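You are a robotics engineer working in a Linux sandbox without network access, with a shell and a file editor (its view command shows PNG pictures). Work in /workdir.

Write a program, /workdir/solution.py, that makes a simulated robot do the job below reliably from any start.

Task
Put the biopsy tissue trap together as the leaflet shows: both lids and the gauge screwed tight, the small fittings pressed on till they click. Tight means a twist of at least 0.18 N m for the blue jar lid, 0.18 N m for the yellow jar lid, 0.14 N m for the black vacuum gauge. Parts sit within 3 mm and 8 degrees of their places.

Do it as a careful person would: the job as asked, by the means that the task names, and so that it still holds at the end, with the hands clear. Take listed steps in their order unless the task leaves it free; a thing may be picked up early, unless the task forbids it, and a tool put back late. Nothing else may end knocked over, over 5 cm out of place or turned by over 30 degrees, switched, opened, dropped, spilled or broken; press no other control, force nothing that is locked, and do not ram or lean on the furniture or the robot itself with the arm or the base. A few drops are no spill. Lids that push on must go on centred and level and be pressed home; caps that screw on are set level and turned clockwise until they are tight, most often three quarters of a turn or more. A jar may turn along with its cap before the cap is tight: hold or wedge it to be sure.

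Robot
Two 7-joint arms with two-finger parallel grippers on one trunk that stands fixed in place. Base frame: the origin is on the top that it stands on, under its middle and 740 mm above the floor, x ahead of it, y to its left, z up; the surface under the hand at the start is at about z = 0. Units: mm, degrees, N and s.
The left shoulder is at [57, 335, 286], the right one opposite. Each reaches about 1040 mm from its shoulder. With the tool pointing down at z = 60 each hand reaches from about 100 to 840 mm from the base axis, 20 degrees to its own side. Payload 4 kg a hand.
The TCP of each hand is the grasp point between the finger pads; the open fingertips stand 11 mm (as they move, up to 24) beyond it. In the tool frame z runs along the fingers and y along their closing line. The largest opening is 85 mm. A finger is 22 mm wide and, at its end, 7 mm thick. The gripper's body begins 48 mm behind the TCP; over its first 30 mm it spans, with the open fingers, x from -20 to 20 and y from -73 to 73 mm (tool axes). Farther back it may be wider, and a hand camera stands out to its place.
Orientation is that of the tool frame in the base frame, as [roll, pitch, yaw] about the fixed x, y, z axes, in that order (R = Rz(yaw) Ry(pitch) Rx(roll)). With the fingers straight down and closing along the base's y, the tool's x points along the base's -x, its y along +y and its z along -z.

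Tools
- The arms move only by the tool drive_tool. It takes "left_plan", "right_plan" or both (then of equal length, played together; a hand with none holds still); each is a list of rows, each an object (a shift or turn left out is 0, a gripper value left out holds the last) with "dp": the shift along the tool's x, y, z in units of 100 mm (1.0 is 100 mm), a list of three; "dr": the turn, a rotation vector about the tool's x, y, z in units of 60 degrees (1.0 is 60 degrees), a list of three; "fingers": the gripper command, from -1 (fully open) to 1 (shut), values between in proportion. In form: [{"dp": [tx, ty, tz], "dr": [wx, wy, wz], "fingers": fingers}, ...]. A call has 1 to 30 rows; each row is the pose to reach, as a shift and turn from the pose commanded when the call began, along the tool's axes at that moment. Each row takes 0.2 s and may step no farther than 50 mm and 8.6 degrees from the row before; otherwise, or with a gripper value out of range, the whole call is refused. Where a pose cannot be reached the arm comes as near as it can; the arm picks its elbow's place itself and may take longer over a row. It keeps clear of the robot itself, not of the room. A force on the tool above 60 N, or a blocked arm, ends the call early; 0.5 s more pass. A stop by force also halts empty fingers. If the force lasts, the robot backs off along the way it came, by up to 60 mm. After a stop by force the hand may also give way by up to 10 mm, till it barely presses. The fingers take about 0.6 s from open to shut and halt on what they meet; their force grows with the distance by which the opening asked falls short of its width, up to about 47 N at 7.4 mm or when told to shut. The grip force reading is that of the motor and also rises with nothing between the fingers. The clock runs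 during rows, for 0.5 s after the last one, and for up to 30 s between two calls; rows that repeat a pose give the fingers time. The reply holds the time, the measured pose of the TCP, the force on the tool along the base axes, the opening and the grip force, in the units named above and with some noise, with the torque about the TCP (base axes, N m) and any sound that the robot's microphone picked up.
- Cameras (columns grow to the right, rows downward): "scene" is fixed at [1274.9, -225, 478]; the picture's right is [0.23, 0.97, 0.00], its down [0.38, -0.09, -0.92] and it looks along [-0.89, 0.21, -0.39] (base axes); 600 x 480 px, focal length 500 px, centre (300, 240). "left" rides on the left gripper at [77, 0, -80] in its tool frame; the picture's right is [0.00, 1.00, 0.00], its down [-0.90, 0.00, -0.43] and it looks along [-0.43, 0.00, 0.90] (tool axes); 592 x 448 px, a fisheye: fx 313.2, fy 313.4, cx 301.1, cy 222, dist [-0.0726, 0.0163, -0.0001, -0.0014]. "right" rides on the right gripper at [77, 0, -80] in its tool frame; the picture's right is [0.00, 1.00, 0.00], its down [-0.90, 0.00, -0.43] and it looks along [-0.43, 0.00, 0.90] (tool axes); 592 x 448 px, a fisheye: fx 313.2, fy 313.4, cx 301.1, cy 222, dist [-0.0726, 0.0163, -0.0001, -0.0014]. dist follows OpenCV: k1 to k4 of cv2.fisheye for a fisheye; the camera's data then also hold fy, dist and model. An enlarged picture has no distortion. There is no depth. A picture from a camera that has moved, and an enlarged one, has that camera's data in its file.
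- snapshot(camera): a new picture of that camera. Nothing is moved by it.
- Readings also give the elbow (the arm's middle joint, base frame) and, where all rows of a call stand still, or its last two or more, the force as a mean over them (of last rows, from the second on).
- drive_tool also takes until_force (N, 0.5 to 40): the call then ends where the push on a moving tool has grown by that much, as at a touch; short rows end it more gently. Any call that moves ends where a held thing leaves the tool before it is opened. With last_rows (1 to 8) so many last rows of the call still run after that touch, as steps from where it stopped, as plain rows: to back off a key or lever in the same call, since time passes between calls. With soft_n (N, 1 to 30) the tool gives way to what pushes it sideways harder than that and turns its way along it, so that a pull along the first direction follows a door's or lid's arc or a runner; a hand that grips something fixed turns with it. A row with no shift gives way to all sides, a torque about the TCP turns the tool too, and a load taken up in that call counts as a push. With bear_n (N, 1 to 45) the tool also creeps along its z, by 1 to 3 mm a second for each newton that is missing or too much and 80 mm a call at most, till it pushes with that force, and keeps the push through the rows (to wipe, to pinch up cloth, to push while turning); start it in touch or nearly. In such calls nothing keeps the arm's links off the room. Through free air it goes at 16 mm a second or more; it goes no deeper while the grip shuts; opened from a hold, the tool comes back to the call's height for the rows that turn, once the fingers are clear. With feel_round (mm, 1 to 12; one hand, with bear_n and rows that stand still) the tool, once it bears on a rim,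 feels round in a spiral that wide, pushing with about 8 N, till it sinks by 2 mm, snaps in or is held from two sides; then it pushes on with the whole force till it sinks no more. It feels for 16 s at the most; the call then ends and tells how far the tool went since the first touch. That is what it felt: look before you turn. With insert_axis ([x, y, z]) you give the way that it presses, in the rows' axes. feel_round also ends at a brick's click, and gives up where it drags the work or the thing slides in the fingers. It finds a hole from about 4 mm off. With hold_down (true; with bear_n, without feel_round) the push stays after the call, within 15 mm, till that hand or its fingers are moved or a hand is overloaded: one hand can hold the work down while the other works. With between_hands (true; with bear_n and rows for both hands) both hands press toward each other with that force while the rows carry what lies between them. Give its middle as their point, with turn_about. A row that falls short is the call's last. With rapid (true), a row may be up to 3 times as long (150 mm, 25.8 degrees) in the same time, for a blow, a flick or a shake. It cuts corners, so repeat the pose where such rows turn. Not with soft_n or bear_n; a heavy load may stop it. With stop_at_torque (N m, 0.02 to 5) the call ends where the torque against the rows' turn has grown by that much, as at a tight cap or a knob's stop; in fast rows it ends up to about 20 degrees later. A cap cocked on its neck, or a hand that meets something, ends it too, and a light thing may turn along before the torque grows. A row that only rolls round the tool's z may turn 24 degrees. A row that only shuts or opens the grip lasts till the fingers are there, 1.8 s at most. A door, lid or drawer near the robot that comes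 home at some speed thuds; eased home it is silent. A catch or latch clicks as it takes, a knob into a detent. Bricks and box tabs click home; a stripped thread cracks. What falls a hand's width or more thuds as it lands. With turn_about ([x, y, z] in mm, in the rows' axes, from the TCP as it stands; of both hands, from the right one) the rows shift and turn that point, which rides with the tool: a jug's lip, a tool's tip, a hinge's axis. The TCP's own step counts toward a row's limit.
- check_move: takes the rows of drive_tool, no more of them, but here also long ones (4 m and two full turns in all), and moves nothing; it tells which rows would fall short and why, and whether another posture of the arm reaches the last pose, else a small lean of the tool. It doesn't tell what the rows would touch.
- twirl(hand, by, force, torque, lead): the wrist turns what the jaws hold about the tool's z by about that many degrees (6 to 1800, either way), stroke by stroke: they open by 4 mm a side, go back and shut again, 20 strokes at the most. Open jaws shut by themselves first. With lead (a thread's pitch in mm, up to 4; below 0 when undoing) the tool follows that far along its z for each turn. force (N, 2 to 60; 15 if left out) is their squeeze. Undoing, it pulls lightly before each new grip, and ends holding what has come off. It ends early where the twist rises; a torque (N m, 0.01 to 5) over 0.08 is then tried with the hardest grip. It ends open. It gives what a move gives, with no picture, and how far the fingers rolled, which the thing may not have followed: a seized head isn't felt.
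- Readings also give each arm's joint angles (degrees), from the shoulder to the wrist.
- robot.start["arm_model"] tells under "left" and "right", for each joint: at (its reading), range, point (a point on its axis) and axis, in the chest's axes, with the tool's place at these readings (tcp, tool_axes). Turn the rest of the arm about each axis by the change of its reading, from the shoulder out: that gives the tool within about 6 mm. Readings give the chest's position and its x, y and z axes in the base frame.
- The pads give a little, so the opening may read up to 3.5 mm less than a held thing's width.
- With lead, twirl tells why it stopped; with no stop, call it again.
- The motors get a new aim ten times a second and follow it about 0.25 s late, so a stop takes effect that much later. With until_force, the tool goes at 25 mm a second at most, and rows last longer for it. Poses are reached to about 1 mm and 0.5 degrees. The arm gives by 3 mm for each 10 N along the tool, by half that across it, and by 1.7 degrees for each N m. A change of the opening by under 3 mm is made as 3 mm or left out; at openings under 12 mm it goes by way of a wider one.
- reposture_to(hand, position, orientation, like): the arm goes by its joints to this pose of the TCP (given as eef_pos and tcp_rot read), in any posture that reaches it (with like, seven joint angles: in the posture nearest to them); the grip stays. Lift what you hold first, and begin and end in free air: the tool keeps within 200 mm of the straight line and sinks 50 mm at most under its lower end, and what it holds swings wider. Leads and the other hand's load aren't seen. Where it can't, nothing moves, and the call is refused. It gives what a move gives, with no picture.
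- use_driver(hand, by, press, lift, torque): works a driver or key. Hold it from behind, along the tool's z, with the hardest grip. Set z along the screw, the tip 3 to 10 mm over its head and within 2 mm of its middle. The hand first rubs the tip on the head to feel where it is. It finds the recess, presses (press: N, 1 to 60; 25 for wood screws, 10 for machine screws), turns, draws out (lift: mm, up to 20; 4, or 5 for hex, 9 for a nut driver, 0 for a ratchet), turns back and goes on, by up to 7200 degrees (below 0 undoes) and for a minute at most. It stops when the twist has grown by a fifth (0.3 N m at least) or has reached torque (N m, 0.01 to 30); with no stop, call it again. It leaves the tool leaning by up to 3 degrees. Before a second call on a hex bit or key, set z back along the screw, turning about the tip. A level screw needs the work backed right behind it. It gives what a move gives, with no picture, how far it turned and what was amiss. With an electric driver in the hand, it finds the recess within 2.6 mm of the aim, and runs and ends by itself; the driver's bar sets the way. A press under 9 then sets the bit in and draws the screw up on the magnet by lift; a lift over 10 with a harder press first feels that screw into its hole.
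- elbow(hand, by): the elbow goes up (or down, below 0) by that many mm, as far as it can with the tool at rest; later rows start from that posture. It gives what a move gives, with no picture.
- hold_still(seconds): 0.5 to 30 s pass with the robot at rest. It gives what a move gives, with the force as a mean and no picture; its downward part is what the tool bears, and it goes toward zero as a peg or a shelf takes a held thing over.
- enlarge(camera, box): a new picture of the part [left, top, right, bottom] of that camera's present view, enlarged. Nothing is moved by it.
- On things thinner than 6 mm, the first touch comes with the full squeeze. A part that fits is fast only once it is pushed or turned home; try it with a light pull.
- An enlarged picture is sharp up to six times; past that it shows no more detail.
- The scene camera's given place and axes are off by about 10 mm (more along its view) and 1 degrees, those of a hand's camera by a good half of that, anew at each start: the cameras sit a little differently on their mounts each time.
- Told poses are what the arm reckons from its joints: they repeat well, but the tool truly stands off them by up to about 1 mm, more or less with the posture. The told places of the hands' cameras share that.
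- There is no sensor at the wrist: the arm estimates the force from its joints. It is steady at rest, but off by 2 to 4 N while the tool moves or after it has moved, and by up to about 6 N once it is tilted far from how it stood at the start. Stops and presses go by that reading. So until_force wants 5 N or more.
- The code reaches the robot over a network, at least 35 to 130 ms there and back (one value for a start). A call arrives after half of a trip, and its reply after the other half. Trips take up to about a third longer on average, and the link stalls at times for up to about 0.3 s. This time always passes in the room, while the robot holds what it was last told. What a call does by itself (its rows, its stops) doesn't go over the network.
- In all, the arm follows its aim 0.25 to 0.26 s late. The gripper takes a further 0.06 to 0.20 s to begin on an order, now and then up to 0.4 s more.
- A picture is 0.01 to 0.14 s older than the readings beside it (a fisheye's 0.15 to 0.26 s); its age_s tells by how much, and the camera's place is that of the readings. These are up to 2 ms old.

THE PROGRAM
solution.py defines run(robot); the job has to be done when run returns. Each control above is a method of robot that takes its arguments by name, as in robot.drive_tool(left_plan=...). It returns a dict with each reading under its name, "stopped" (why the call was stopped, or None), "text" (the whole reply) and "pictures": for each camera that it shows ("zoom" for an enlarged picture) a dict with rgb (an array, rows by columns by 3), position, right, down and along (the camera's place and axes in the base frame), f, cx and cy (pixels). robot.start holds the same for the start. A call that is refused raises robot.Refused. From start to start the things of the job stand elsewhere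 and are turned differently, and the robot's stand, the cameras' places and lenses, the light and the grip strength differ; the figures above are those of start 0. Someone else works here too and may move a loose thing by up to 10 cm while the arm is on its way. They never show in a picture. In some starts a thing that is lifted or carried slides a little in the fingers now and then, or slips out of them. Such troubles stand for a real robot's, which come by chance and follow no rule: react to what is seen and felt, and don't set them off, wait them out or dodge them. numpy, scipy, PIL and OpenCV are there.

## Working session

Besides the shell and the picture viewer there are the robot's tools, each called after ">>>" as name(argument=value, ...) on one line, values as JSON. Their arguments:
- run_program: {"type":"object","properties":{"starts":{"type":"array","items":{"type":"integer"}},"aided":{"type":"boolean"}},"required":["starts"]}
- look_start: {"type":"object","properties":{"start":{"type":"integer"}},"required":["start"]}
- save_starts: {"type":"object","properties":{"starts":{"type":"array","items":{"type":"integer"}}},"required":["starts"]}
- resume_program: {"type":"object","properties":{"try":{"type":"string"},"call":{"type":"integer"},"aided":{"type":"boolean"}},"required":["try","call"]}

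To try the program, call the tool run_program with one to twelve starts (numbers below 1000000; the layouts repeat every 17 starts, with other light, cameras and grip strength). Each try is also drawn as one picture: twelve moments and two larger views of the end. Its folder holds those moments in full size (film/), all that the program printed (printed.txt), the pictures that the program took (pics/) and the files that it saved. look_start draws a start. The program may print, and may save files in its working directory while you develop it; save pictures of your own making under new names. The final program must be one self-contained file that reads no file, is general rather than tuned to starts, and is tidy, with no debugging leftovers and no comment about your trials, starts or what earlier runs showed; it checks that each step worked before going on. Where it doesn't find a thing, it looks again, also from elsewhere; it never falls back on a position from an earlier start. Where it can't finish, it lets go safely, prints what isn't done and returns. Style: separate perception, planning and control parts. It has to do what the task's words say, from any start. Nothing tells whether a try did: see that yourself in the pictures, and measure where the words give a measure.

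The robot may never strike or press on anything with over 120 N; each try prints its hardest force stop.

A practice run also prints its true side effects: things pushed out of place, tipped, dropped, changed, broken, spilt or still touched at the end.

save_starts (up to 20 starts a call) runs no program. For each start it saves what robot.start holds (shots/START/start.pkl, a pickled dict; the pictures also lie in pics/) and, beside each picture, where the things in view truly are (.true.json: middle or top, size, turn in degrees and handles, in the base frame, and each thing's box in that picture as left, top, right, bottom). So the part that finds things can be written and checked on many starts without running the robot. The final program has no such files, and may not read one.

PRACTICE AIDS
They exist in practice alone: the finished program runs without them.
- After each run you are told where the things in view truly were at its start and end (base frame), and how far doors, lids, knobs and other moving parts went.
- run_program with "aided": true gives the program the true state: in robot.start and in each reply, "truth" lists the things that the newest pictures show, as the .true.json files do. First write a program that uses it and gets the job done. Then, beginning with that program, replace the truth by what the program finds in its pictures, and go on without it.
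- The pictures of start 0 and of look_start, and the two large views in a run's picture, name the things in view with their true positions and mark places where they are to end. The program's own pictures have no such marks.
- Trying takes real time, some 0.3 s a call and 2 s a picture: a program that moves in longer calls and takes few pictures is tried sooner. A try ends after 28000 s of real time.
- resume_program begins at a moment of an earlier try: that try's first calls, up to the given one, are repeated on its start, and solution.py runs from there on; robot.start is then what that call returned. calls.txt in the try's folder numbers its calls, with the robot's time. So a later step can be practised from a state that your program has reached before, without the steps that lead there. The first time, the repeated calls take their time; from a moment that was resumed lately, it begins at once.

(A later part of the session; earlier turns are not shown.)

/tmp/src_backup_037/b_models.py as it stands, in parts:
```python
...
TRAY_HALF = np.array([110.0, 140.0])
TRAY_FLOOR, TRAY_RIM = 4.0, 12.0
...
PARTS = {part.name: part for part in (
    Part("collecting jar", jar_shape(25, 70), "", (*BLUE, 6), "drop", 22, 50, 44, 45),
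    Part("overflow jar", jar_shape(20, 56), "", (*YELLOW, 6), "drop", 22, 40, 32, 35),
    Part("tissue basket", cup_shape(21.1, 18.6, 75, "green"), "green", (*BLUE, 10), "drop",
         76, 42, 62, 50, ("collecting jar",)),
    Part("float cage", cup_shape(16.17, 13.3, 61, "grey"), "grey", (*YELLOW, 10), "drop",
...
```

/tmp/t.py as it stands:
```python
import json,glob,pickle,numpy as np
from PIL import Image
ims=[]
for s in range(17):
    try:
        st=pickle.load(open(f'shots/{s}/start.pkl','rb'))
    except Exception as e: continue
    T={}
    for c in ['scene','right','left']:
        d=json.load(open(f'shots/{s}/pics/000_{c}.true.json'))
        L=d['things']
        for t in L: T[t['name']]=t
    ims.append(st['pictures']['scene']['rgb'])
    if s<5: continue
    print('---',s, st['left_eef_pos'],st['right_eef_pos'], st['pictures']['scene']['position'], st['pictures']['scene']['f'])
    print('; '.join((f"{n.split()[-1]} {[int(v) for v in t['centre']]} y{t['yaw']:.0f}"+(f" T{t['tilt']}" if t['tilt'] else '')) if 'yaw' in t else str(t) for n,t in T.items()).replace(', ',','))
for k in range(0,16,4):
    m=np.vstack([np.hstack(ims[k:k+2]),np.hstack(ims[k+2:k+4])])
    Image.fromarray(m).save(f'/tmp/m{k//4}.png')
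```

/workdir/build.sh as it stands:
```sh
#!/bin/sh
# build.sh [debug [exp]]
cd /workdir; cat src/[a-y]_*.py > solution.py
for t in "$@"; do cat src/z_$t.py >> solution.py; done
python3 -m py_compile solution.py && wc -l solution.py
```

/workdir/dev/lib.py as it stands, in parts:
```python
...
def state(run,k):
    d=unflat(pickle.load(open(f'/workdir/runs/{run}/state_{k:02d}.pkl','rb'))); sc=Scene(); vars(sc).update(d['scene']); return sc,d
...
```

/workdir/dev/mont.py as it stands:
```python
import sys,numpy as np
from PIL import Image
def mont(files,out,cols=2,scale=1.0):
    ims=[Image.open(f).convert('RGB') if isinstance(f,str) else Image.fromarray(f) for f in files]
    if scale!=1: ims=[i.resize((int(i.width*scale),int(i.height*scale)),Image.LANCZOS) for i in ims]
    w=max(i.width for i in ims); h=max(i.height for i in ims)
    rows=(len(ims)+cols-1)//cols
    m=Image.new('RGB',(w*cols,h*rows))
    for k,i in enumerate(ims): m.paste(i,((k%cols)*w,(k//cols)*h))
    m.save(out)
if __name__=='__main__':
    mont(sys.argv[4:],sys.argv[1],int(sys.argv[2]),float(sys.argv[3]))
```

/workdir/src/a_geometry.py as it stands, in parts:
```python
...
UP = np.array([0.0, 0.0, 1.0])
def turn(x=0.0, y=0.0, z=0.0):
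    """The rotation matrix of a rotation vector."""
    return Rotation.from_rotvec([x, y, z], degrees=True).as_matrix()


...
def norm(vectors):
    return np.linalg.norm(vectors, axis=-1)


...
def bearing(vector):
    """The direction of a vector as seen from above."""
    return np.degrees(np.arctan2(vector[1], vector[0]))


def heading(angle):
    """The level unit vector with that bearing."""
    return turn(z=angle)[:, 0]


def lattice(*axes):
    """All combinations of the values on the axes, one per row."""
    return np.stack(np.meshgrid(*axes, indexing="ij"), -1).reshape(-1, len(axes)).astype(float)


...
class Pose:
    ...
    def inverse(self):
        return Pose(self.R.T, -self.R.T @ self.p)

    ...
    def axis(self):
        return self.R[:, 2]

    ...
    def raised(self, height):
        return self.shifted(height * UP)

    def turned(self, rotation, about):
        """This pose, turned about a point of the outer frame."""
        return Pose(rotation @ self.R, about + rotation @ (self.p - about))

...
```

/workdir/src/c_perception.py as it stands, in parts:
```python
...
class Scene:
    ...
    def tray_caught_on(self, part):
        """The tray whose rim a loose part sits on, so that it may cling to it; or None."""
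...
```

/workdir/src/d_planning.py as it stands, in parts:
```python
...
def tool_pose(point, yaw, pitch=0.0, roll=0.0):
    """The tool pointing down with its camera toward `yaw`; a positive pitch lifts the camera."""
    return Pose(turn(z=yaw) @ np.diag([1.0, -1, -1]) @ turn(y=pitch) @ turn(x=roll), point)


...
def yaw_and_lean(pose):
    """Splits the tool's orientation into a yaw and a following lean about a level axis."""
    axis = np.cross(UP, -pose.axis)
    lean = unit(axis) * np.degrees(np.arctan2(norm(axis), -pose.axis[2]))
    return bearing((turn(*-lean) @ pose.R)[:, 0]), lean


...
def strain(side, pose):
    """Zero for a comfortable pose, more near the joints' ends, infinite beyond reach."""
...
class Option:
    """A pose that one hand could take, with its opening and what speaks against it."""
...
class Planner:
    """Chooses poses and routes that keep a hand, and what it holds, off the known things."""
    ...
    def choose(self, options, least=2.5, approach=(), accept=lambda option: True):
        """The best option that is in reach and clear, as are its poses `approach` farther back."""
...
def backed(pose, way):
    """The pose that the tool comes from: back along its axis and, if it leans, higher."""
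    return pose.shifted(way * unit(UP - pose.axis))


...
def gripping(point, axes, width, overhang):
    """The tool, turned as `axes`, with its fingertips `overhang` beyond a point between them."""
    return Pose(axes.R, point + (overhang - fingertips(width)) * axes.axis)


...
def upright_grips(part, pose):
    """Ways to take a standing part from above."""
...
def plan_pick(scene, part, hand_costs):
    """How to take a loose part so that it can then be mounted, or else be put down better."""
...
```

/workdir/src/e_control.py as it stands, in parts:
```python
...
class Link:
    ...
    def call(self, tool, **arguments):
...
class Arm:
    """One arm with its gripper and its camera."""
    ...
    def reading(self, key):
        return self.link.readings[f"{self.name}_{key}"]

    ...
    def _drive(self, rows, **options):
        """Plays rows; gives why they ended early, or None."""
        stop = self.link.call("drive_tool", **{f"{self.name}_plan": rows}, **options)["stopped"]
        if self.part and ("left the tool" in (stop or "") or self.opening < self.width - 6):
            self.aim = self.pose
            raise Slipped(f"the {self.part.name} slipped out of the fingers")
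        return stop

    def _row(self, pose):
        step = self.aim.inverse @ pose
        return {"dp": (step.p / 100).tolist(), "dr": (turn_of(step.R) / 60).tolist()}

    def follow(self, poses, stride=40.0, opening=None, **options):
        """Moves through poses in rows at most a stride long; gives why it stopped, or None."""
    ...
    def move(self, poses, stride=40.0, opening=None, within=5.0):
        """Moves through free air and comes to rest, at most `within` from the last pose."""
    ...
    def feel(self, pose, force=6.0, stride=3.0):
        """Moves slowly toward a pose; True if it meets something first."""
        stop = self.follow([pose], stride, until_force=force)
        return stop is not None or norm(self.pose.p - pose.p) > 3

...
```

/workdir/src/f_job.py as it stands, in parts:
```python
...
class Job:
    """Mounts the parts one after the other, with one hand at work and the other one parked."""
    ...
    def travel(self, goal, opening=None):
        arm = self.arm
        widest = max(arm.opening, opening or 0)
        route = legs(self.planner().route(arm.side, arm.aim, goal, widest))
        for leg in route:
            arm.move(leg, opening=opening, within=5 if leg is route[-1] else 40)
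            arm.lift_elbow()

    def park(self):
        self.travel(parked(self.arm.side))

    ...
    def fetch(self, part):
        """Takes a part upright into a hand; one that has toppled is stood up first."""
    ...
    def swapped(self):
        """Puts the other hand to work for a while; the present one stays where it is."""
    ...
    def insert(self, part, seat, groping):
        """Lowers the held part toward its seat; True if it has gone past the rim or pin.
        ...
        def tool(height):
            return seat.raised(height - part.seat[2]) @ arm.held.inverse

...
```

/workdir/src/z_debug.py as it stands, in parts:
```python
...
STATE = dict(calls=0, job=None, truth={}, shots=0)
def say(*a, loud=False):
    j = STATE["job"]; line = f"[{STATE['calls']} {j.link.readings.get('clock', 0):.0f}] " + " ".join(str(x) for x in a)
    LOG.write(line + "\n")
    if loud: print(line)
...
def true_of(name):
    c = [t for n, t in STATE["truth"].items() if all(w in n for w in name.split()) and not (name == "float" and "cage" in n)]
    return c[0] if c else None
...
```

```bash
cd /workdir && cat src/b_models.py
```

```text
# ======================================================================================
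# Models of the things
# ======================================================================================

TRAY_HALF = np.array([110.0, 140.0])
TRAY_FLOOR, TRAY_RIM = 4.0, 12.0
STUD_Y, STUD_TOP, BAR_TOP = -46.0, 31.0, 22.0
BLUE_X, YELLOW_X, RING_Y = -42.0, 42.0, 30.0
BARB_X, GAUGE_X, KNOB_X, SILENCER_X = -78.0, -30.0, 30.0, 76.0
PLATE, BAR = Block((-100, 100), (-66, 66), (0, 6)), Block((-94, 94), (-59.3, -32.8), (6, BAR_TOP))


def socket(radius, colour):
    """The start of a profile: the underside of a fitting, with its bore."""
    return [(0, 9), (4.2, 9), (4.2, 0, colour), (radius, 0, colour)]


def spigot(foot, top, colour, radius=4.0):
    """The end of a profile: a pin with a bevelled tip."""
    return [(radius, foot, colour), (radius, top - 1, colour), (radius - 1, top, colour), (0, top)]


def jar_shape(radius, height):
    wall = [(0, 0), (radius, 0), (radius, height), (radius - 3.3, height)]
    stripes = [Lathe([(radius, z)], clear=True) for z in (21.7, 29.7, 39.0)]
    return Shape(Lathe(wall, clear=True), *stripes, grain=3.0)


def cup_shape(radius, inside, height, colour):
    return Shape(Lathe([(0, 0, colour), (radius, 0), (radius, height - 8, colour),
                        (radius, height, colour), (inside, height, colour),
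                        (inside, height - 15), (inside, 3), (0, 3)], smooth=(2, 5)), grain=3.0)


def lid_shape(radius, colour):
    return Shape(Lathe([(0, 18), (radius - 3, 18), (radius - 3, 0, colour), (radius, 0, colour),
                        (radius, 20.5, colour), (radius - 1.5, 22, colour)]
                       + spigot(22, 31, colour)))


def pipe_shape():
    def tube(start, end):
        along = np.subtract(end, start).astype(float)
        lean = turn(x=-np.degrees(np.arctan2(along[1], along[2])))
        return Lathe([(0, 0), (6, 0, "grey"), (6, norm(along)), (0, norm(along))],
                     Pose(lean, start), smooth=(1, 2))

    solids = [tube((0, -35, 34), (0, 35, 34))]
    for side in (-1, 1):
        solids += [Lathe(socket(8.5, "grey") + [(8.5, 16, "grey"), (6, 16), (0, 16)],
                         Pose(p=(0, 42 * side, 0))),
                   tube((0, 42 * side, 16), (0, 42 * side, 28)),
                   tube((0, 41 * side, 29), (0, 37 * side, 33))]
    return Shape(*solids)


def stand_shape(colours):
    solids = [PLATE, BAR]
    for x, outside, colour in zip((BLUE_X, YELLOW_X), (29.95, 24.9), colours):
        inside = outside - 4.38
        solids.append(Lathe([(inside, 6), (outside, 6, colour), (outside, 22, colour),
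                             (inside + 1.5, 22, colour), (inside, 20.5, colour), (inside, 6)],
                            Pose(p=(x, RING_Y, 0)), smooth=(5,)))
    for x, radius in ((BARB_X, 4), (GAUGE_X, 3), (KNOB_X, 4), (SILENCER_X, 4)):
        solids.append(Lathe(spigot(BAR_TOP, STUD_TOP, None, radius), Pose(p=(x, STUD_Y, 0))))
    return Shape(*solids, grain=3.0)


EMPTY_STAND = stand_shape(("blue", "yellow"))
STAND = stand_shape((None, None))  # the jars hide the colours of its rings
TRAY = Shape(*[Block((side * 107, side * 110), (-128, 128), (3, TRAY_RIM)) for side in (-1, 1)],
             *[Block((-98, 98), (side * 137, side * 140), (3, TRAY_RIM)) for side in (-1, 1)],
             *[Block((-9, 9), (0, 3), (3, TRAY_RIM),
                     pose=Pose(turn(z=-45 * a * b), (103 * a, 133 * b, 0)))
               for a in (-1, 1) for b in (-1, 1)], grain=4.0)
SHOULDER = np.array([60.0, 330.0, 285.8])
# The robot's own mast and the two columns that carry its arms.
TRUNK = Shape(Lathe([(47, 0), (47, 47), (40, 50), (32, 84)]),
              Block((-95, 66), (-25, 25), (84, 105)), Block((-60, 14), (-13, 13), (105, 500)),
              *[Lathe([(47, 0), (47, 330), (0, 330)], Pose(p=SHOULDER * [1, side, 0]))
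                for side in (-1, 1)], grain=6.0)
TRUNK_SCREENS = [Block((-95, 66), (-40, 40), (0, 105)), Block((-60, 14), (-13, 13), (105, 500)),
                 Block((13, 107), (283, 377), (0, 400)), Block((13, 107), (-283, -377), (0, 400))]
LEAFLET = Shape(Block((-210, 210), (-96, 96), (0, 3)),
                Block((-210, 210), (0, 4), (0, 300), "grey", Pose(turn(x=-30), (0, -96, 5))),
                grain=6.0)


@dataclass(eq=False)
class Part:
    """A part of the trap and how it is mounted."""

    name: str
    shape: Shape
    colour: str          # what to look for first; "" for glass and mirror metal
    seat: tuple          # its foot on the finished trap, in the stand's frame
    joint: str           # "drop", "screw" or "press"
    entry: float         # the height of the rim or pin that its foot has to pass
    width: float         # between the fingers
    tips: float          # how far over its foot the fingertips hold it
    waist: float         # where along its axis it is held while it lies
    carriers: tuple = () # the parts that it sits in or on, if not the stand itself
    round: bool = True   # whether it looks the same from all sides
    travel: float = 0.0  # how far it sinks as it is screwed or pressed home
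    turns: float = 0.0   # the turns of its thread

    @cached_property
    def lowest(self):
        """The height of its foot where the fingers let go of it."""
        if self.joint == "drop":
            return max(self.seat[2], self.entry + 1.5 - self.tips)
        return self.seat[2] + self.travel

    @cached_property
    def core(self):
        """A point within the part."""
        return np.array([0, 0, self.shape.height / 2 if self.round else self.waist])

    @cached_property
    def rests(self):
        """The poses in which it can rest on a level top at height 0, its core over the origin."""
        tilts = [0.0, 90.0]
        if self.round:
            profile = self.shape.solids[0].profile
            section = np.vstack([profile, profile * [-1, 1]])
            hull = ConvexHull(section)
            tilts = []
            for ends, (across, along, _) in zip(section[hull.simplices], hull.equations):
                span = np.sort((ends - self.core[1:]) @ [-along, across])
                if across > -1e-6 and span[1] - span[0] > 7 and span[0] < 3 and span[1] > -6:
                    tilts.append(np.degrees(np.arctan2(abs(across), -along)))
        poses = [Pose(turn(y=tilt)) @ Pose(p=-self.core) for tilt in sorted(tilts)]
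        return [pose.raised(-(pose @ self.shape.points)[:, 2].min()) for pose in poses]


BLUE, YELLOW = (BLUE_X, RING_Y), (YELLOW_X, RING_Y)
PARTS = {part.name: part for part in (
    Part("collecting jar", jar_shape(25, 70), "", (*BLUE, 6), "drop", 22, 50, 44, 45),
    Part("overflow jar", jar_shape(20, 56), "", (*YELLOW, 6), "drop", 22, 40, 32, 35),
    Part("tissue basket", cup_shape(21.1, 18.6, 75, "green"), "green", (*BLUE, 10), "drop",
         76, 42, 62, 50, ("collecting jar",)),
    Part("float cage", cup_shape(16.17, 13.3, 61, "grey"), "grey", (*YELLOW, 10), "drop",
         62, 32, 48, 40, ("overflow jar",)),
    Part("float", Shape(Lathe([(0, 0, "orange"), (10, 0, "orange"), (12, 2, "orange"),
                               (12, 25, "orange"), (9, 28, "orange"), (0, 28)])),
         "orange", (*YELLOW, 14), "drop", 71, 24, 17, 16, ("float cage",)),
    Part("blue lid", lid_shape(28.28, "blue"), "blue", (*BLUE, 67.7), "screw",
         76, 56, 6, 13, ("collecting jar",), travel=6.3, turns=1.5),
    Part("yellow lid", lid_shape(23.27, "yellow"), "yellow", (*YELLOW, 53.7), "screw",
         62, 46, 6, 13, ("overflow jar",), travel=6.3, turns=1.5),
    Part("check valve", Shape(Lathe(socket(9, "purple") + [(9, 21.2, "purple"), (8.2, 22, "purple")]
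                                    + spigot(22, 33, "purple")), grain=2.0),
         "purple", (*BLUE, 90), "press", 99, 18, 7, 12, ("blue lid",), travel=1.0),
    Part("air filter", Shape(Lathe(socket(9, "grey") + [
        (9, 14, "grey"), (16, 14, "grey"), (18, 16), (18, 18, "green"), (18, 22), (18, 24, "grey"),
        (16, 26, "grey"), (9, 26, "grey"), (9, 36, "grey")] + spigot(36, 47, "grey"))),
         "grey", (*YELLOW, 76), "press", 85, 36, 12, 20, ("yellow lid",), travel=1.0),
    Part("link pipe", pipe_shape(), "grey", (0, RING_Y, 112), "drop",
         123, 12, 26, 34, ("check valve", "air filter"), round=False),
    Part("vacuum gauge", Shape(Lathe(socket(10, None) + [
        (10, 13), (19, 13, "black"), (19, 24.6), (17.2, 26, "grey"), (0, 26)])),
         "grey", (GAUGE_X, STUD_Y, BAR_TOP), "screw", STUD_TOP, 38, 11, 19, travel=3.0, turns=3.0),
    Part("hose barb", Shape(Lathe(socket(9, None) + [
        (9, 13), (8.2, 14), (3.8, 14), (3.8, 22.5), (5.6, 22.5), (3.8, 32), (0, 32)]), grain=2.0),
         "", (BARB_X, STUD_Y, BAR_TOP), "press", STUD_TOP, 18, 3, 9, travel=1.0),
    Part("regulator knob", Shape(Lathe(socket(13.18, "red") + [
        (13.18, 17, "red"), (12.18, 18, "red"), (0, 18)])),
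         "red", (KNOB_X, STUD_Y, BAR_TOP), "press", STUD_TOP, 26, 5, 10, travel=1.0),
    Part("silencer", Shape(Lathe(socket(9, "brass") + [
        (9, 12), (7.6, 12, "brass"), (7.5, 26, "brass"), (5.5, 28, "brass"), (0, 28)]), grain=2.0),
         "brass", (SILENCER_X, STUD_Y, BAR_TOP), "press", STUD_TOP, 18, 3, 11, travel=1.0),
)}
```

View /workdir/runs/038_start66/pics/106_zoom.png

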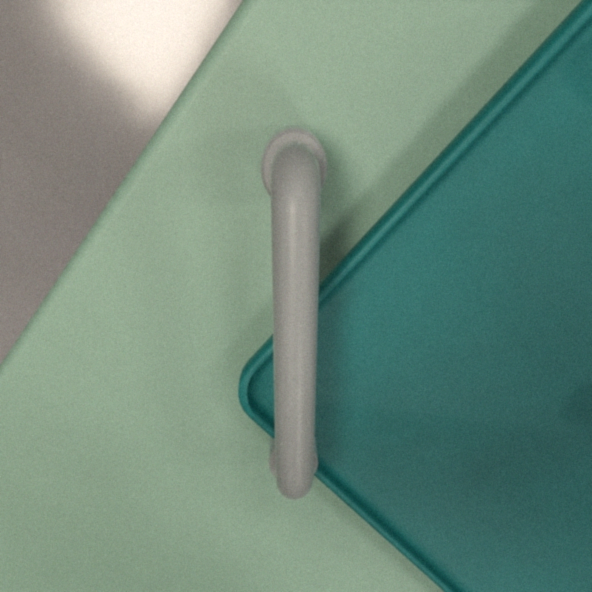

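View /workdir/runs/038_start66/pics/107_left.png

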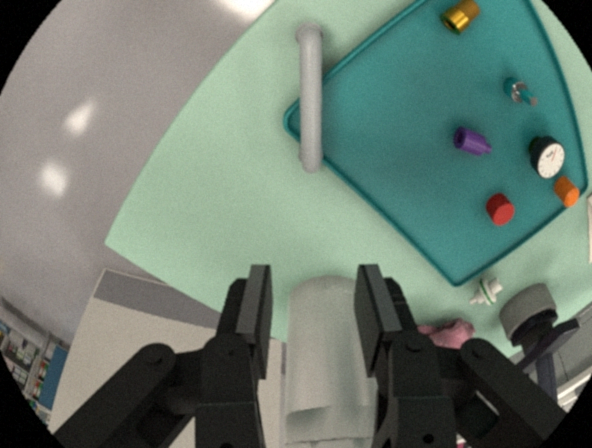

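```bash
cd /workdir && cat runs/038_start66/log.txt | cut -c1-220 | tail -40; ls runs | grep -E "start(15|32|49|66)$"; grep -rl "link pipe" shots/*/ 2>/dev/null | head -3
```

```text
[93 163]     l 2  [295.9 351.3  56.2] F [-0.5 -0.1 -0.9] Mz 0.08 other [2.  1.1 1.5] -0.17 op 31.5 J [  8 135  -7  28  13] E 660
[93 163] centre 1 [-0.31, -0.31, 0.15] rot [0.  0.1 0. ]
[94 164]     l 2  [295.9 351.3  56.2] F [-0.4  0.1 -0.8] Mz 0.12 other [2.  1.  1.5] -0.17 op 12.0 J [  8 135  -7  28  13] E 660
[95 169]     r 16  [ 479.7 -158.7  314.7] F [-0.5  1.   0.1] Mz -0.11 other [-0.6  0.1 -0.8] 0.17 op 0.0 J [ 20  87 -14  73 -23] E 689
[96 172]     r 12  [414.2 125.3 311.8] F [-0.4 -0.3 -0.4] Mz -0.07 other [-0.2 -0.2 -0.6] 0.17 op 0.0 J [ 16  68 -22  75 -61] E 650
[97 176] MOVED trap fittings tray [-1.  0.  0.]
[97 176]     r 15  [322.5 247.1  69.6] F [-0.6 -0.3  0.4] Mz -0.11 other [-0.3  0.2 -0.7] 0.17 op 0.0 J [  9  82 -34  40 -63] E 563
[98 179]     r 16 {'until_force': 6.0} [321.4 252.5  30.3] F [-1.1 -1.   1. ] Mz 0.01 other [-0.1  0.2 -0.9] 0.19 op 0.0 J [  8  82 -36  36 -62] E 540 stopped in row 16 (right hand): the force on the tool changed by as m
[99 181] MOVED trap fittings tray [1. 0. 0.]
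[99 181]     r 6 {'bear_n': 35, 'hold_down': True} [321.5 253.5  29.7] F [ -5.5 -21.4  30.1] Mz 0.06 other [-0.1  0.7 -1. ] 0.18 op 0.0 J [  8  81 -35  37 -63] E 538
[100 182] MOVED trap fittings tray [3. 4. 0.]
[100 182]     l 3  [296.4 355.3  56.3] F [-0.7  9.  -4. ] Mz 0.18 other [ -2.3 -15.4  29.6] 0.04 op 12.0 J [  9 135  -7  28  12] E 660
[101 182] LIFT 1 0.19821614249403297 [-0.7, 9.0, -4.0] [-2.3, -15.4, 29.6] [258.0, 202.0, 6.0] [297.0, 355.0, 26.0]
[102 184] MOVED trap fittings tray [0. 0. 1.]
[102 184]     l 3  [295.7 354.1  58.6] F [ -1.4  18.1 -15.7] Mz -0.01 other [ -3.2 -18.3  32.1] 0.05 op 12.0 J [  9 135  -7  28  13] E 662
[103 184] LIFT 2 2.4982161424940372 [-1.4, 18.1, -15.7] [-3.2, -18.3, 32.1] [258.0, 202.0, 7.0] [297.0, 354.0, 28.0]
[104 185] MOVED trap fittings tray [ 0. -1.  2.]
[104 185]     l 3  [295.5 352.3  63.6] F [ -1.6  20.2 -15.8] Mz 0.03 other [ -4.3 -17.9  32.4] 0.0 op 12.0 J [  8 135  -7  30  13] E 664
[105 185] LIFT 3 7.498216142494037 [-1.6, 20.2, -15.8] [-4.3, -17.9, 32.4] [258.0, 201.0, 9.0] [297.0, 353.0, 33.0]
[106 186] MOVED trap fittings tray [0. 0. 1.]
[106 186]     l 3  [295.  351.4  66.1] F [ -2.9  18.8 -15.6] Mz 0.05 other [ -4.8 -18.7  32.7] -0.05 op 12.0 J [  8 135  -7  30  13] E 666
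[107 186] LIFT 4 9.99821614249403 [-2.9, 18.8, -15.6] [-4.8, -18.7, 32.7] [258.0, 201.0, 10.0] [296.0, 353.0, 35.0]
[108 188] MOVED trap fittings tray [0. 0. 1.]
[108 188]     l 3  [294.8 350.6  68.3] F [ -5.3  16.  -15.6] Mz 0.01 other [ -4.6 -18.6  32. ] -0.07 op 12.0 J [  8 134  -7  31  13] E 666
[109 188] LIFT 5 12.198216142494033 [-5.3, 16.0, -15.6] [-4.6, -18.6, 32.0] [258.0, 201.0, 11.0] [296.0, 352.0, 38.0]
[110 189]     l 3  [294.7 349.1  70.1] F [ -4.4  10.1 -16.1] Mz -0.18 other [ -4.5 -17.9  31.9] -0.05 op 12.0 J [  9 134  -6  32  12] E 666
[111 189] LIFT 6 13.99821614249403 [-4.4, 10.1, -16.1] [-4.5, -17.9, 31.9] [258.0, 201.0, 11.0] [296.0, 351.0, 40.0]
[112 190] MOVED trap fittings tray [0. 1. 1.]
[112 190]     l 3  [295.  348.7  72.6] F [ -4.1   9.2 -17.4] Mz -0.18 other [ -5.  -17.9  33.4] -0.08 op 12.0 J [  9 134  -6  32  12] E 669
[113 190] LIFT 7 16.49821614249403 [-4.1, 9.2, -17.4] [-5.0, -17.9, 33.4] [258.0, 202.0, 12.0] [296.0, 351.0, 42.0]
[114 192] MOVED trap fittings tray [1. 2. 2.]
[114 192]     l 3  [296.4 350.3  75.9] F [ -2.8   2.9 -20.3] Mz -0.49 other [ -3.3 -14.3  34.6] -0.15 op 12.0 J [  9 134  -6  33  13] E 671
[115 192] LIFT 8 19.79821614249404 [-2.8, 2.9, -20.3] [-3.3, -14.3, 34.6] [259.0, 204.0, 14.0] [298.0, 352.0, 45.0]
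[116 193] MOVED trap fittings tray [4. 0. 3.]
[116 193]     r 4  [324.7 257.1  59.6] F [ 0.7 -0.4 -0.6] Mz -0.01 other [ 0.   0.2 -3.9] -0.34 op 0.0 J [  8  81 -35  39 -64] E 553
[117 198] MOVED trap fittings tray [ 0. -1.  0.]
[117 198]     r 19  [462.8  33.5 317. ] F [ 0.3 -0.6  0.8] Mz -0.08 other [-1.1 -0.4 -3.6] -0.37 op 0.0 J [ 15  73 -20  75 -48] E 663
[118 201]     r 14  [ 452.4 -276.1  302.9] F [0.7 0.7 1.4] Mz -0.09 other [-1.9 -0.2 -2.9] -0.17 op 0.0 J [ 22 100  -9  67  -6] E 702
[119 204] MOVED trap fittings tray [1. 0. 0.]
[119 204]     r 11  [ 358.5 -400.   377.5] F [1.3 0.7 1.7] Mz -0.18 other [-2.4 -0.6 -3.2] -0.35 op 0.0 J [ 26 103   3  76  10] E 700
036_start66
037_start66
038_start66
shots/0/pics/000_scene.true.json
shots/0/pics/000_right.true.json
shots/0/pics/000_left.true.json
```

```bash
cd /workdir && cat dev/lib.py | head -60; cat /tmp/t7.py; sed -n 1,80p src/a_geometry.py
```

```text
import glob,sys,time,pickle,json
sys.path.insert(0,'/workdir/dev')
for f in sorted(glob.glob('/workdir/src/[a-y]_*.py')): exec(compile(open(f).read(),f,'exec'))
from data import DIRS,load
from mont import mont
np.set_printoptions(precision=2,suppress=True,linewidth=200)
def overlay(pic,items,up=1,col=(255,0,255)):
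    im=cv2.resize(np.ascontiguousarray(pic.rgb),None,fx=up,fy=up,interpolation=cv2.INTER_CUBIC)
    for shape,pose in items:
        pts,_,_=seen_outline(shape,pose,pic,max(.5,3/up/pic.scale(pose.p)))
        for u in ((pic.project(pose@pts)+.5)*up).astype(int):
            if 0<=u[0]<im.shape[1] and 0<=u[1]<im.shape[0]: im[u[1],u[0]]=col
    return im
def truth_of(T,name):
    c=[t for n,t in T.items() if all(w in n for w in name.split()) and not(name=='float' and 'cage' in n)]
    return c[0] if c else None
def survey(d):
    """pictures of a logged survey, mounts fitted to the true stand"""
    D=load(d); cams={h:Camera() for h in('left','right')}
    P=[Picture(l['pic'],cams[l['hand']]) for l in D['log']]
    for p in P:
        if p.bend is not None: p.screens.append((Block((-500,500),(12,500),(50,60)),p.told))
    t=D['T']['trap stand']; R=turn(z=t['yaw']); S=Pose(R,[*t['centre'][:2],0])
    for h,c in cams.items():
        Q=[p for p in P if p.camera is c and p.bend is None]; c.balance(Q); Q=in_view(STAND,S,Q)
        calibrate(c,Q,S,.01)
        D['q'+h]=match(STAND,S,Q,1)[0]
    return D,P,S,cams
def scene_of(start):
    d=pickle.load(open(f'/workdir/dev/scenes/scene{start}.pkl','rb')); sc=Scene(); sc.table=d['table']; sc.heap=d['heap']
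    sc.trays=[Pose(*t) for t in d['trays']]; sc.stand=Pose(*d['stand']); sc.leaflet=Pose(*d['leaflet']); sc.loose={n:Pose(*q) for n,q in d['loose'].items()}
    return sc
STARTS=[int(d.split('start')[1]) for d in DIRS]
def plot_scene(sc,out,centre=None,half=450,extra=(),size=800):
    im=np.full((size,size,3),255,np.uint8); c=np.array([420,0.]) if centre is None else np.array(centre[:2]); k=size/2/half
    uv=lambda P: np.c_[size/2-(P[:,1]-c[1])*k,size/2-(P[:,0]-c[0])*k].astype(int)
    for u in uv(Plan.cells[~sc.table.ravel()]): cv2.circle(im,tuple(map(int,u)),1,(220,220,220),-1)
    P=sc.points(); P=P[np.argsort(P[:,2])]; col=cv2.applyColorMap(np.uint8(np.clip(P[:,2]/100,0,1)*255)[:,None],cv2.COLORMAP_JET)[:,0]
    for u,q in zip(uv(P),col): cv2.circle(im,tuple(map(int,u)),1,tuple(map(int,q)),-1)
    for sp in extra:
        for u,r in zip(uv(sp[:,:3]),sp[:,3]): cv2.circle(im,tuple(map(int,u)),int(r*k),(0,0,0),1)
    cv2.imwrite(out,im)
def unflat(x):
    if isinstance(x, tuple) and len(x) == 3 and isinstance(x[0], str) and x[0] == "Pose": return Pose(x[1], x[2])
    if isinstance(x, dict): return {k: unflat(v) for k, v in x.items()}
    if isinstance(x, list): return [unflat(v) for v in x]
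    return x
def state(run,k):
    d=unflat(pickle.load(open(f'/workdir/runs/{run}/state_{k:02d}.pkl','rb'))); sc=Scene(); vars(sc).update(d['scene']); return sc,d
def replay(run,count=10):
    """the first `count` panoramas of a run, by side"""
    import os
    files=sorted(glob.glob(f'/workdir/runs/{run}/pics/*.json'),key=lambda f:int(os.path.basename(f).split('_')[0]))
    files=[f for f in files if not os.path.basename(f).startswith('000') and 'true' not in f]
    cams={LEFT:Camera(),RIGHT:Camera()}; views={LEFT:[],RIGHT:[]}; pend=[]; n=0
    def rd(f):
        d=json.load(open(f)); d['rgb']=cv2.imread(f[:-4]+'png')[...,::-1].copy(); return d
    for f in files:
        if 'zoom' in f: pend.append(f); continue
        if 'scene' in f or len(pend)<2: pend=[]; continue
import sys,os; sys.path.insert(0,'/workdir/dev')
from lib import *
for run in sorted(os.listdir('/workdir/runs')):
    if run[:3] in('034','035','036','037') and os.path.exists(f'/workdir/runs/{run}/state_00.pkl'):
        sc,d=state(run,0)
        for n in list(sc.loose):
            tray=sc.tray_caught_on(PARTS[n])
            if tray:
                print(run,n,sc.loose[n].tilt,d['calls'])
                for costs in ({1:0,-1:9},{1:9,-1:0}):
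                    g=plan_pick(sc,PARTS[n],costs); t=time.time(); pose=sc.loose.pop(n)
                    try: p=plan_steadying(sc,tray,g); print('  ',g.side,g.pose.p,p.p,yaw_and_lean(p),norm((p.p-g.pose.p)[:2]),tray.inverse@p.p,time.time()-t)
                    except Trouble as e: print(e,time.time()-t)
                    sc.loose[n]=pose
"""Puts the biopsy tissue trap together with a two-armed robot.

The file has five parts: geometry, models of the things, perception, planning and control,
followed by the job that ties them together. Units are mm, degrees and N throughout.
"""
from collections import Counter
from contextlib import contextmanager, nullcontext
from copy import copy
from dataclasses import dataclass, replace
from functools import cached_property, lru_cache
from itertools import groupby

import cv2
import numpy as np
from scipy.optimize import least_squares
from scipy.spatial import ConvexHull, cKDTree
from scipy.spatial.distance import cdist
from scipy.spatial.transform import Rotation


class Trouble(Exception):
    """A step did not work out; it may be tried again."""


# ======================================================================================
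# Geometry
# ======================================================================================

UP = np.array([0.0, 0.0, 1.0])


def turn(x=0.0, y=0.0, z=0.0):
    """The rotation matrix of a rotation vector."""
    return Rotation.from_rotvec([x, y, z], degrees=True).as_matrix()


def turn_of(matrix):
    """The rotation vector of a rotation matrix."""
    return Rotation.from_matrix(matrix).as_rotvec(degrees=True)


def wrap(angle):
    return (angle + 180.0) % 360.0 - 180.0


def norm(vectors):
    return np.linalg.norm(vectors, axis=-1)


def unit(vectors):
    return vectors / (norm(vectors)[..., None] + 1e-12)


def bearing(vector):
    """The direction of a vector as seen from above."""
    return np.degrees(np.arctan2(vector[1], vector[0]))


def heading(angle):
    """The level unit vector with that bearing."""
    return turn(z=angle)[:, 0]


def lattice(*axes):
    """All combinations of the values on the axes, one per row."""
    return np.stack(np.meshgrid(*axes, indexing="ij"), -1).reshape(-1, len(axes)).astype(float)


def spread(low, high, step):
    """The middles of equal pieces, at most a step long, that fill an interval."""
    count = max(1, int(np.ceil((high - low) / step)))
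    return low + (high - low) * (np.arange(count) + 0.5) / count


class Pose:
    """A rigid placement with rotation R and position p; `@` applies it to poses or points."""

    def __init__(self, R=None, p=(0, 0, 0)):
        self.R = np.eye(3) if R is None else np.array(R, float)
        self.p = np.array(p, float)
```

```bash
cd /workdir && sed -n 80,125p src/a_geometry.py; cat > /tmp/t8.py <<'E'
import sys,os; sys.path.insert(0,'/workdir/dev')
from lib import *
sc,d=state('037_start66',0); n='link pipe'; part=PARTS[n]
tray=sc.tray_caught_on(part); print(tray.p,bearing(tray.R[:,0]))
pose=sc.loose[n]; print(pose.p, pose.R)
for s in (-1,1): print(pose@(0,42*s,0), tray.inverse@(pose@(0,42*s,0)))
for k,p in sc.loose.items(): print(k,tray.inverse@p.p)
sock=min([pose@(0,42*s,0) for s in(-1,1)],key=lambda p:p[0]); S=tray.inverse@sock
def lever(h):
    # share of the hold that counts, worst over the tray's four edges
    out=[]
    for ax in(0,1):
        for s in(-1,1):
            a=TRAY_HALF[ax]-s*S[ax]; b=TRAY_HALF[ax]-s*h[ax]
            if a>1: out.append(b/a)
    return min(out)
import itertools
for g in [plan_pick(sc,part,{1:0,-1:9})]+[o for o in upright_grips(part,pose) if o.side==1 and o.opening==32 and abs(o.pose.axis[0])<.01 and o.pose.axis[1]<-.3 and strain(1,o.pose)<9][:4]:
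  print('grip',g.pose.p,yaw_and_lean(g.pose),strain(1,g.pose))
  keep=sc.loose.pop(n); P=Planner(sc,hold=g); sc.loose[n]=keep
  for lean in(0,10,20,30):
    options=[]
    for x,y,yaw in lattice(np.arange(-90,91,10),np.arange(-120,121,10),np.arange(0,360,30)):
        point=tray@(x,y,TRAY_FLOOR+lean/5); away=(point-g.pose.p)*[1,1,0]
        if 50<norm(away)<190:
            axes=tool_pose(point,yaw).turned(turn(*lean*heading(bearing(away)+90)),point)
            options.append(Option(-1,gripping(point,axes,0,0),0,-40*lever([x,y])))
    b=P.choose(options,8,approach=(20,45))
    if b: print('  ',lean,b.pose.p,tray.inverse@b.pose.p,b.cost/-40,strain(-1,b.pose))
E
python3 /tmp/t8.py
```

```text
        self.p = np.array(p, float)

    def __matmul__(self, other):
        if isinstance(other, Pose):
            return Pose(self.R @ other.R, self.R @ other.p + self.p)
        return np.asarray(other, float) @ self.R.T + self.p

    @property
    def inverse(self):
        return Pose(self.R.T, -self.R.T @ self.p)

    @property
    def axis(self):
        return self.R[:, 2]

    @property
    def tilt(self):
        """The angle between the z axis and the vertical."""
        return np.degrees(np.arccos(np.clip(self.R[2, 2], -1, 1)))

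    def shifted(self, shift):
        return Pose(self.R, self.p + shift)

    def raised(self, height):
        return self.shifted(height * UP)

    def turned(self, rotation, about):
        """This pose, turned about a point of the outer frame."""
        return Pose(rotation @ self.R, about + rotation @ (self.p - about))

    def nudged(self, change, about=(0, 0, 0)):
        """This pose after a shift and a turn (six numbers) in its own axes."""
        return self @ Pose().turned(turn(*change[3:]), np.array(about, float)).shifted(change[:3])


class Lathe:
    """A solid of revolution; its profile lists (radius, height, colour of the next stretch)."""

    GRAIN = 0.1

    def __init__(self, profile, pose=Pose(), clear=False, smooth=()):
        self.profile = np.array([corner[:2] for corner in profile], float)
        self.colours = [corner[2] if len(corner) > 2 else None for corner in profile]
        self.pose, self.clear = pose, clear
        self.creases = [corner for k, corner in enumerate(self.profile)
                        if corner[0] > 0 and k not in smooth]
[255.14 199.22   0.  ] 133.93355372206486
[296.56 352.21   5.45] [[ 0.01 -1.   -0.01]
 [ 1.    0.01 -0.  ]
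 [ 0.   -0.01  1.  ]]
[338.55 351.62   5.75] [  51.87 -165.81    5.75]
[254.56 352.8    5.16] [ 110.99 -106.14    5.16]
tissue basket [-539.64    0.8     4.  ]
blue lid [-543.51  -91.3     3.99]
yellow lid [-420.2  -122.16    4.  ]
check valve [ 18.44 -38.35  12.96]
float [-67.09  99.84   4.02]
silencer [ -24.7  -114.35   14.08]
regulator knob [17.08 58.76  4.01]
float cage [-413.55    5.07    4.  ]
vacuum gauge [-50.15  29.38   4.  ]
link pipe [  81.43 -135.97    5.45]
air filter [ 55.47 175.16  17.96]
collecting jar [-537.98   88.89    4.  ]
overflow jar [-438.38   85.22    4.  ]
hose barb [-48.68 -40.49   4.  ]
grip [299.02 352.01  55.47] (np.float64(-0.7858001644480163), array([ 0.31,  9.59, -0.  ])) 2.4839082728674575
   0 [227.91 256.31  27.99] [ 60.   -20.    27.98] 0.6500368001070644 2.6434529980611354
   10 [239.94 266.76  29.62] [ 59.18 -35.92  29.62] 0.7312914001204475 2.6559756820316003
   20 [244.1  299.75  30.54] [ 80.05 -61.8   30.54] 0.853173300140522 3.892881753092346
   30 [248.55 304.08  30.77] [ 80.09 -68.01  30.77] 0.859755051040813 5.211019128145431
grip [296.29 357.61  54.74] (np.float64(-0.8730344979720577), array([-19.82,  -0.11,   0.  ])) 4.584958886340235
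   0 [235.38 277.38  27.99] [ 70.   -40.    27.98] 0.7312914001204475 2.631750830326563
   10 [247.39 287.85  29.62] [ 69.2  -55.91  29.62] 0.8125460001338306 2.643405284182598
   20 [251.89 306.13  30.54] [ 79.24 -71.83  30.54] 0.859755051040813 3.227257359321876
   30 [249.41 303.26  30.77] [ 78.89 -68.06  30.77] 0.859755051040813 6.36953275739949
grip [296.33 360.18  53.55] (np.float64(-0.9101273187508225), array([-29.82,   0.05,   0.  ])) 1.7880823865380182
   0 [242.84 298.46  27.99] [ 80.   -60.    27.98] 0.8125460001338306 2.6251972493580014
   10 [254.61 309.11  29.62] [ 79.51 -75.86  29.62] 0.859755051040813 2.6682278434502624
   20 [259.4  312.81  30.54] [ 78.84 -81.88  30.54] 0.859755051040813 3.0809127667410974
   30 [249.66 303.05  30.77] [ 78.58 -68.09  30.77] 0.859755051040813 6.739834605262823
grip [310.28 357.42  54.84] (np.float64(-0.8730344979720577), array([-19.82,  -0.11,   0.  ])) 3.2673475875568463
   0 [249.52 277.12  27.99] [ 60.   -50.    27.98] 0.7692545193523063 2.5237521393712146
   10 [246.89 302.68  29.62] [ 80.23 -65.84  29.62] 0.853173300140522 2.8360560538738273
   20 [250.99 307.03  30.54] [ 80.51 -71.81  30.54] 0.859755051040813 3.2297800027860273
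   30 [255.23 311.61  30.77] [ 80.87 -78.04  30.77] 0.859755051040813 4.474948029219568
grip [310.33 359.99  53.65] (np.float64(-0.9101273187508225), array([-29.82,   0.05,   0.  ])) 1.0975122752057693
   0 [249.78 291.26  27.99] [ 70.   -60.    27.98] 0.8125460001338306 2.552998919910951
   10 [254.14 309.56  29.62] [ 80.15 -75.84  29.62] 0.859755051040813 2.7574576869607603
   20 [258.31 313.83  30.54] [ 80.34 -81.8   30.54] 0.859755051040813 3.1200618156800424
   30 [262.61 318.33  30.77] [ 80.59 -88.02  30.77] 0.859755051040813 4.448410743667968
```

```bash
cd /workdir && cat > src/z_exp.py <<'E'
RESUME = "/workdir/runs/037_start66/state_00.pkl"
def plan_steadying(scene, tray, hold):
    sock = np.array([254.5, 352.8, 5]); options = []
    for x, y, yaw, lean in lattice(np.arange(-90, 91, 10), np.arange(-120, 121, 10), np.arange(0, 360, 30), [0, 10, 20]):
        point = tray @ (x, y, TRAY_FLOOR + lean / 5)
        away = (point - hold.pose.p) * [1, 1, 0]
        if 50 < norm(away) < 190:
            axes = tool_pose(point, yaw).turned(turn(*lean * heading(bearing(away) + 90)), point)
            options.append(Option(-hold.side, gripping(point, axes, 0, 0), 0, norm(point - sock) / 6))
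    return Planner(scene, hold=hold).choose(options, 10, approach=(20, 45)).pose
@contextmanager
def tray_held(self, tool):
    try:
        with self.swapped() as holder:
            self.travel(backed(tool, 40), 0)
            holder.move([tool.raised(10)], 12)
            holder.feel(tool.raised(-6))
            at = holder.pose
            for d in (4, 8, 11):
                holder.aim = at.raised(-prev) if d > 4 else at; prev = d
                holder._drive([holder._row(at.raised(-d))] * 3)
            holder.aim = holder.pose
        yield
    finally:
        with self.swapped() as holder:
            holder.follow([backed(holder.pose, 50)], 15)
            self.park()
Job.tray_held = tray_held
def experiment(job):
    part = PARTS["link pipe"]; STATE["both"] = True
    for a in job.arms.values(): a.aim = a.pose
    def lift(self, height):
        start = self.aim; sock = np.array([254.5, 352.8, 9]); cur = [start]
        def go(poses, tag):
            self.aim = cur[0]; stop = self._drive([self._row(p) for p in poses]); cur[0] = poses[-1]
            job.link.call("snapshot", camera="scene"); t, p = true_of("fittings tray"), true_of("link pipe")
            say(tag, f"{self.pose.p[2] - start.p[2]:.1f}", self.reading("ft_force"), self.reading("moment"), job.arms[-self.side].reading("ft_force"), t["centre"], t["yaw"], t["tilt"], p["centre"], p["yaw"], p["tilt"], stop or "", loud=True)
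            return self.reading("ft_force")[2] > -3 and self.pose.p[2] - start.p[2] > 4
        for k in (3, 6, 9):
            if go([start.raised(k)] * 3, "LIFT"): return True
        for axis in (UP, heading(134), heading(44)):
            last = 0
            for a in (6, -6, 12, -12, 18, -18, 0):
                if abs(a) > 12 and axis[2] == 0: continue
                if go([start.turned(turn(*b * axis), sock).raised(9) for b in list(np.linspace(last, a, 7)[1:]) + [a]], f"TWIST {axis} {a}"): return True
                last = a
        go([start] * 3, "BACK"); self.aim = self.pose
        return False
    Arm.lift = lift
    try: job.fetch(part)
    except Trouble as t: print(t)
    print(job.link.sounds)
E
./build.sh debug exp
```

```text
2599 solution.py
```

>>> resume_program(try="037_start66", call=81, aided=true)

```text
start 66: the program ran to its end; ended at 223 s after 53 calls; force stops 0; side effects: tt link is still touched; picture: runs/040_start66/film.png
truly, at the start (base frame, mm): trap stand middle [454.0, 49.0, 16.0], turned 62.0 degrees; collecting jar middle [564.0, -249.0, 39.0], turned 132.0 degrees; overflow jar middle [498.0, -175.0, 32.0], turned 132.0 degrees; green tissue basket middle [630.0, -191.0, 42.0], turned 132.0 degrees; white float cage middle [538.0, -102.0, 35.0], turned 55.0 degrees; orange float middle [230.0, 81.0, 18.0], turned 135.0 degrees; grey link pipe middle [296.0, 351.0, 25.0], turned -180.0 degrees; blue jar lid middle [698.0, -129.0, 20.0], turned 132.0 degrees; yellow jar lid middle [634.0, -19.0, 20.0], turned 87.0 degrees; purple check valve middle [267.0, 222.0, 13.0], turned -13.0 degrees; white air filter middle [73.0, 132.0, 18.0], turned 138.0 degrees; silver hose barb middle [318.0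, 191.0, 20.0], turned 135.0 degrees; black vacuum gauge middle [269.0, 141.0, 17.0], turned 135.0 degrees; red regulator knob middle [201.0, 169.0, 13.0], turned 54.0 degrees; brass silencer middle [366.0, 250.0, 13.0], turned -132.0 degrees; trap leaflet middle [294.0, -213.0, 133.0], turned 135.0 degrees
truly, at the end (base frame, mm): trap stand middle [454.0, 49.0, 16.0], turned 62.0 degrees; collecting jar middle [564.0, -249.0, 39.0], turned 132.0 degrees; overflow jar middle [498.0, -175.0, 32.0], turned 132.0 degrees; green tissue basket middle [630.0, -191.0, 42.0], turned 132.0 degrees; white float cage middle [538.0, -102.0, 35.0], turned 55.0 degrees; orange float middle [240.0, 85.0, 18.0], turned 136.0 degrees; grey link pipe middle [299.0, 355.0, 30.0], turned 179.0 degrees; blue jar lid middle [698.0, -129.0, 20.0], turned 132.0 degrees; yellow jar lid middle [634.0, -19.0, 20.0], turned 87.0 degrees; purple check valve middle [270.0, 227.0, 13.0], turned -14.0 degrees; white air filter middle [73.0, 132.0, 18.0], turned 138.0 degrees; silver hose barb middle [320.0, 196.0, 20.0], turned 134.0 degrees; black vacuum gauge middle [272.0, 147.0, 17.0], turned 136.0 degrees; red regulator knob middle [203.0, 175.0, 13.0], turned 54.0 degrees; brass silencer middle [355.0, 235.0, 13.0], turned 67.0 degrees; trap fittings tray middle [256.0, 204.0, 6.0], turned 134.0 degrees
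[107 188] LIFT 0.2 [-2.0, 2.0, -8.1] [0.0, -0.61, 0.07] [-1.6, -9.4, 16.8] [255.0, 198.0, 6.0] 135.0 0 [296.0, 351.0, 26.0] 180.0 0 
[109 189] LIFT 1.6 [-0.6, 4.5, -12.4] [-0.17, -0.8, -0.03] [0.4, -6.7, 16.3] [255.0, 200.0, 6.0] 135.0 0 [297.0, 352.0, 27.0] 180.0 1 
[111 190] LIFT 3.8 [0.2, 4.4, -16.6] [-0.03, -0.59, -0.16] [0.0, -6.3, 18.4] [255.0, 200.0, 7.0] 135.0 1 [297.0, 353.0, 29.0] 180.0 3 
[113 192] TWIST [0. 0. 1.] 6 4.4 [-1.9, 3.3, -13.9] [0.2, -0.46, -0.71] [2.2, -3.6, 16.6] [264.0, 202.0, 7.0] 138.0 0 [295.0, 357.0, 30.0] -176.0 5 
[115 194] TWIST [0. 0. 1.] -6 5.2 [0.0, 3.9, -14.1] [0.1, -0.63, 0.64] [-0.4, -3.4, 17.1] [251.0, 200.0, 6.0] 132.0 0 [298.0, 349.0, 30.0] 177.0 7 
[117 197] TWIST [0. 0. 1.] 12 5.0 [-6.1, 1.9, -13.1] [0.28, -0.32, -0.68] [6.1, -2.5, 15.2] [278.0, 205.0, 6.0] 144.0 0 [293.0, 361.0, 30.0] -171.0 8 
[119 199] TWIST [0. 0. 1.] -12 6.2 [1.9, 1.1, -10.1] [-0.12, -0.2, 0.37] [-2.3, 1.1, 15.1] [234.0, 202.0, 6.0] 125.0 0 [299.0, 344.0, 31.0] 169.0 9 
[121 201] TWIST [0. 0. 1.] 18 6.0 [-9.1, -0.4, -8.6] [0.11, -0.42, -0.76] [7.6, -0.1, 13.4] [292.0, 208.0, 6.0] 150.0 0 [291.0, 365.0, 31.0] -165.0 10 
[123 203] TWIST [0. 0. 1.] -18 7.6 [4.8, 0.1, -6.9] [0.12, 0.08, 0.81] [-3.9, -1.1, 13.6] [233.0, 201.0, 6.0] 124.0 0 [300.0, 341.0, 32.0] 168.0 12 
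[125 205] TWIST [0. 0. 1.] 0 8.0 [-2.6, -2.2, -3.8] [0.06, -0.39, -0.67] [1.0, 1.5, 13.2] [253.0, 202.0, 6.0] 133.0 0 [298.0, 351.0, 32.0] 177.0 12 
[127 207] TWIST [-0.7  0.7  0. ] 6 6.5 [-3.0, -6.5, 2.2] [-0.13, -0.12, -0.59] [0.9, 1.6, 13.1] [253.0, 202.0, 6.0] 133.0 0 [298.0, 352.0, 31.0] 178.0 10 
[]
```

```bash
cd /workdir && grep -v MOVED runs/040_start66/log.txt | cut -c1-230 | sed -n 14,30p
```

```text
[95 168]     r 9  [ 432.2 -305.3  328.7] F [-0.2 -0.2  1.4] Mz 0.03 other [-2.7  0.1  0.7] 0.1 op 0.0 J [ 26 103  -3  66  34] E 706
[96 171]     r 8  [ 473.  -150.1  256.9] F [0.5 0.  1.2] Mz -0.25 other [-2.6 -0.1  0.8] 0.11 op 0.0 J [ 14 103  -6  51  58] E 695
[97 173]     r 9  [452.9   4.2 318.3] F [ 1.6 -0.4  0.3] Mz -0.33 other [-2.7  0.2  0.9] 0.12 op 0.0 J [ 6 85  0 62 70] E 685
[98 175]     r 9  [375.2 160.6 310.4] F [0.2 0.2 1.5] Mz -0.21 other [-2.6  0.1  0.8] 0.13 op 0.0 J [-1 74  8 64 82] E 663
[99 178]     r 10  [238.6 294.8 200.3] F [2.  0.9 1.1] Mz -0.02 other [-2.6  0.2  0.7] 0.12 op 0.0 J [-6 72 20 54 90] E 607
[100 180]     r 5  [239.1 294.8  70. ] F [0.2 0.7 0.3] Mz -0.04 other [-2.5  0.2  0.8] 0.12 op 0.0 J [-3 80 24 37 83] E 560
[101 181]     r 4  [243.9 299.9  40.5] F [0.8 1.2 0.3] Mz -0.07 other [-2.5  0.1  0.7] 0.12 op 0.0 J [-3 79 25 34 82] E 541
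[102 183]     r 6 {'until_force': 6.0} [244.4 299.1  30.4] F [-0.1 -0.9  0.3] Mz -0.09 other [-2.7 -0.1  0.8] 0.12 op 0.0 J [-2 80 25 33 81] E 536 stopped in row 6 (right hand): the force on the tool changed by as much as was aske
[103 184]     r 3  [244.4 299.2  30.3] F [-0.6 -5.3  6.5] Mz -0.09 other [-2.6  0.   0.8] 0.13 op 0.0 J [-2 79 25 33 81] E 536
[104 185]     r 3  [244.4 299.2  30.2] F [-1.3 -8.3 12.5] Mz -0.07 other [-2.6  0.   0.8] 0.13 op 0.0 J [-2 80 26 33 81] E 536
[105 186]     r 3  [244.4 299.2  30.1] F [ -2.  -10.5  17. ] Mz -0.08 other [-2.8  0.1  0.8] 0.12 op 0.0 J [-2 80 26 33 81] E 536
[106 188]     l 3  [300.5 351.6  56.5] F [-2.   2.  -8.1] Mz 0.07 other [-1.6 -9.4 16.8] -0.03 op 12.0 J [  9 132  -7  32  13] E 655
[107 188] LIFT 0.2 [-2.0, 2.0, -8.1] [0.0, -0.61, 0.07] [-1.6, -9.4, 16.8] [255.0, 198.0, 6.0] 135.0 0 [296.0, 351.0, 26.0] 180.0 0 
[108 189]     l 3  [300.8 352.6  57.9] F [ -0.6   4.5 -12.4] Mz -0.03 other [ 0.4 -6.7 16.3] -0.01 op 12.0 J [  9 132  -7  32  13] E 656
[109 189] LIFT 1.6 [-0.6, 4.5, -12.4] [-0.17, -0.8, -0.03] [0.4, -6.7, 16.3] [255.0, 200.0, 6.0] 135.0 0 [297.0, 352.0, 27.0] 180.0 1 
[110 190]     l 3  [300.9 352.3  60.1] F [  0.2   4.4 -16.6] Mz -0.16 other [ 0.  -6.3 18.4] -0.01 op 12.0 J [  9 132  -7  32  13] E 657
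[111 190] LIFT 3.8 [0.2, 4.4, -16.6] [-0.03, -0.59, -0.16] [0.0, -6.3, 18.4] [255.0, 200.0, 7.0] 135.0 1 [297.0, 353.0, 29.0] 180.0 3 
```

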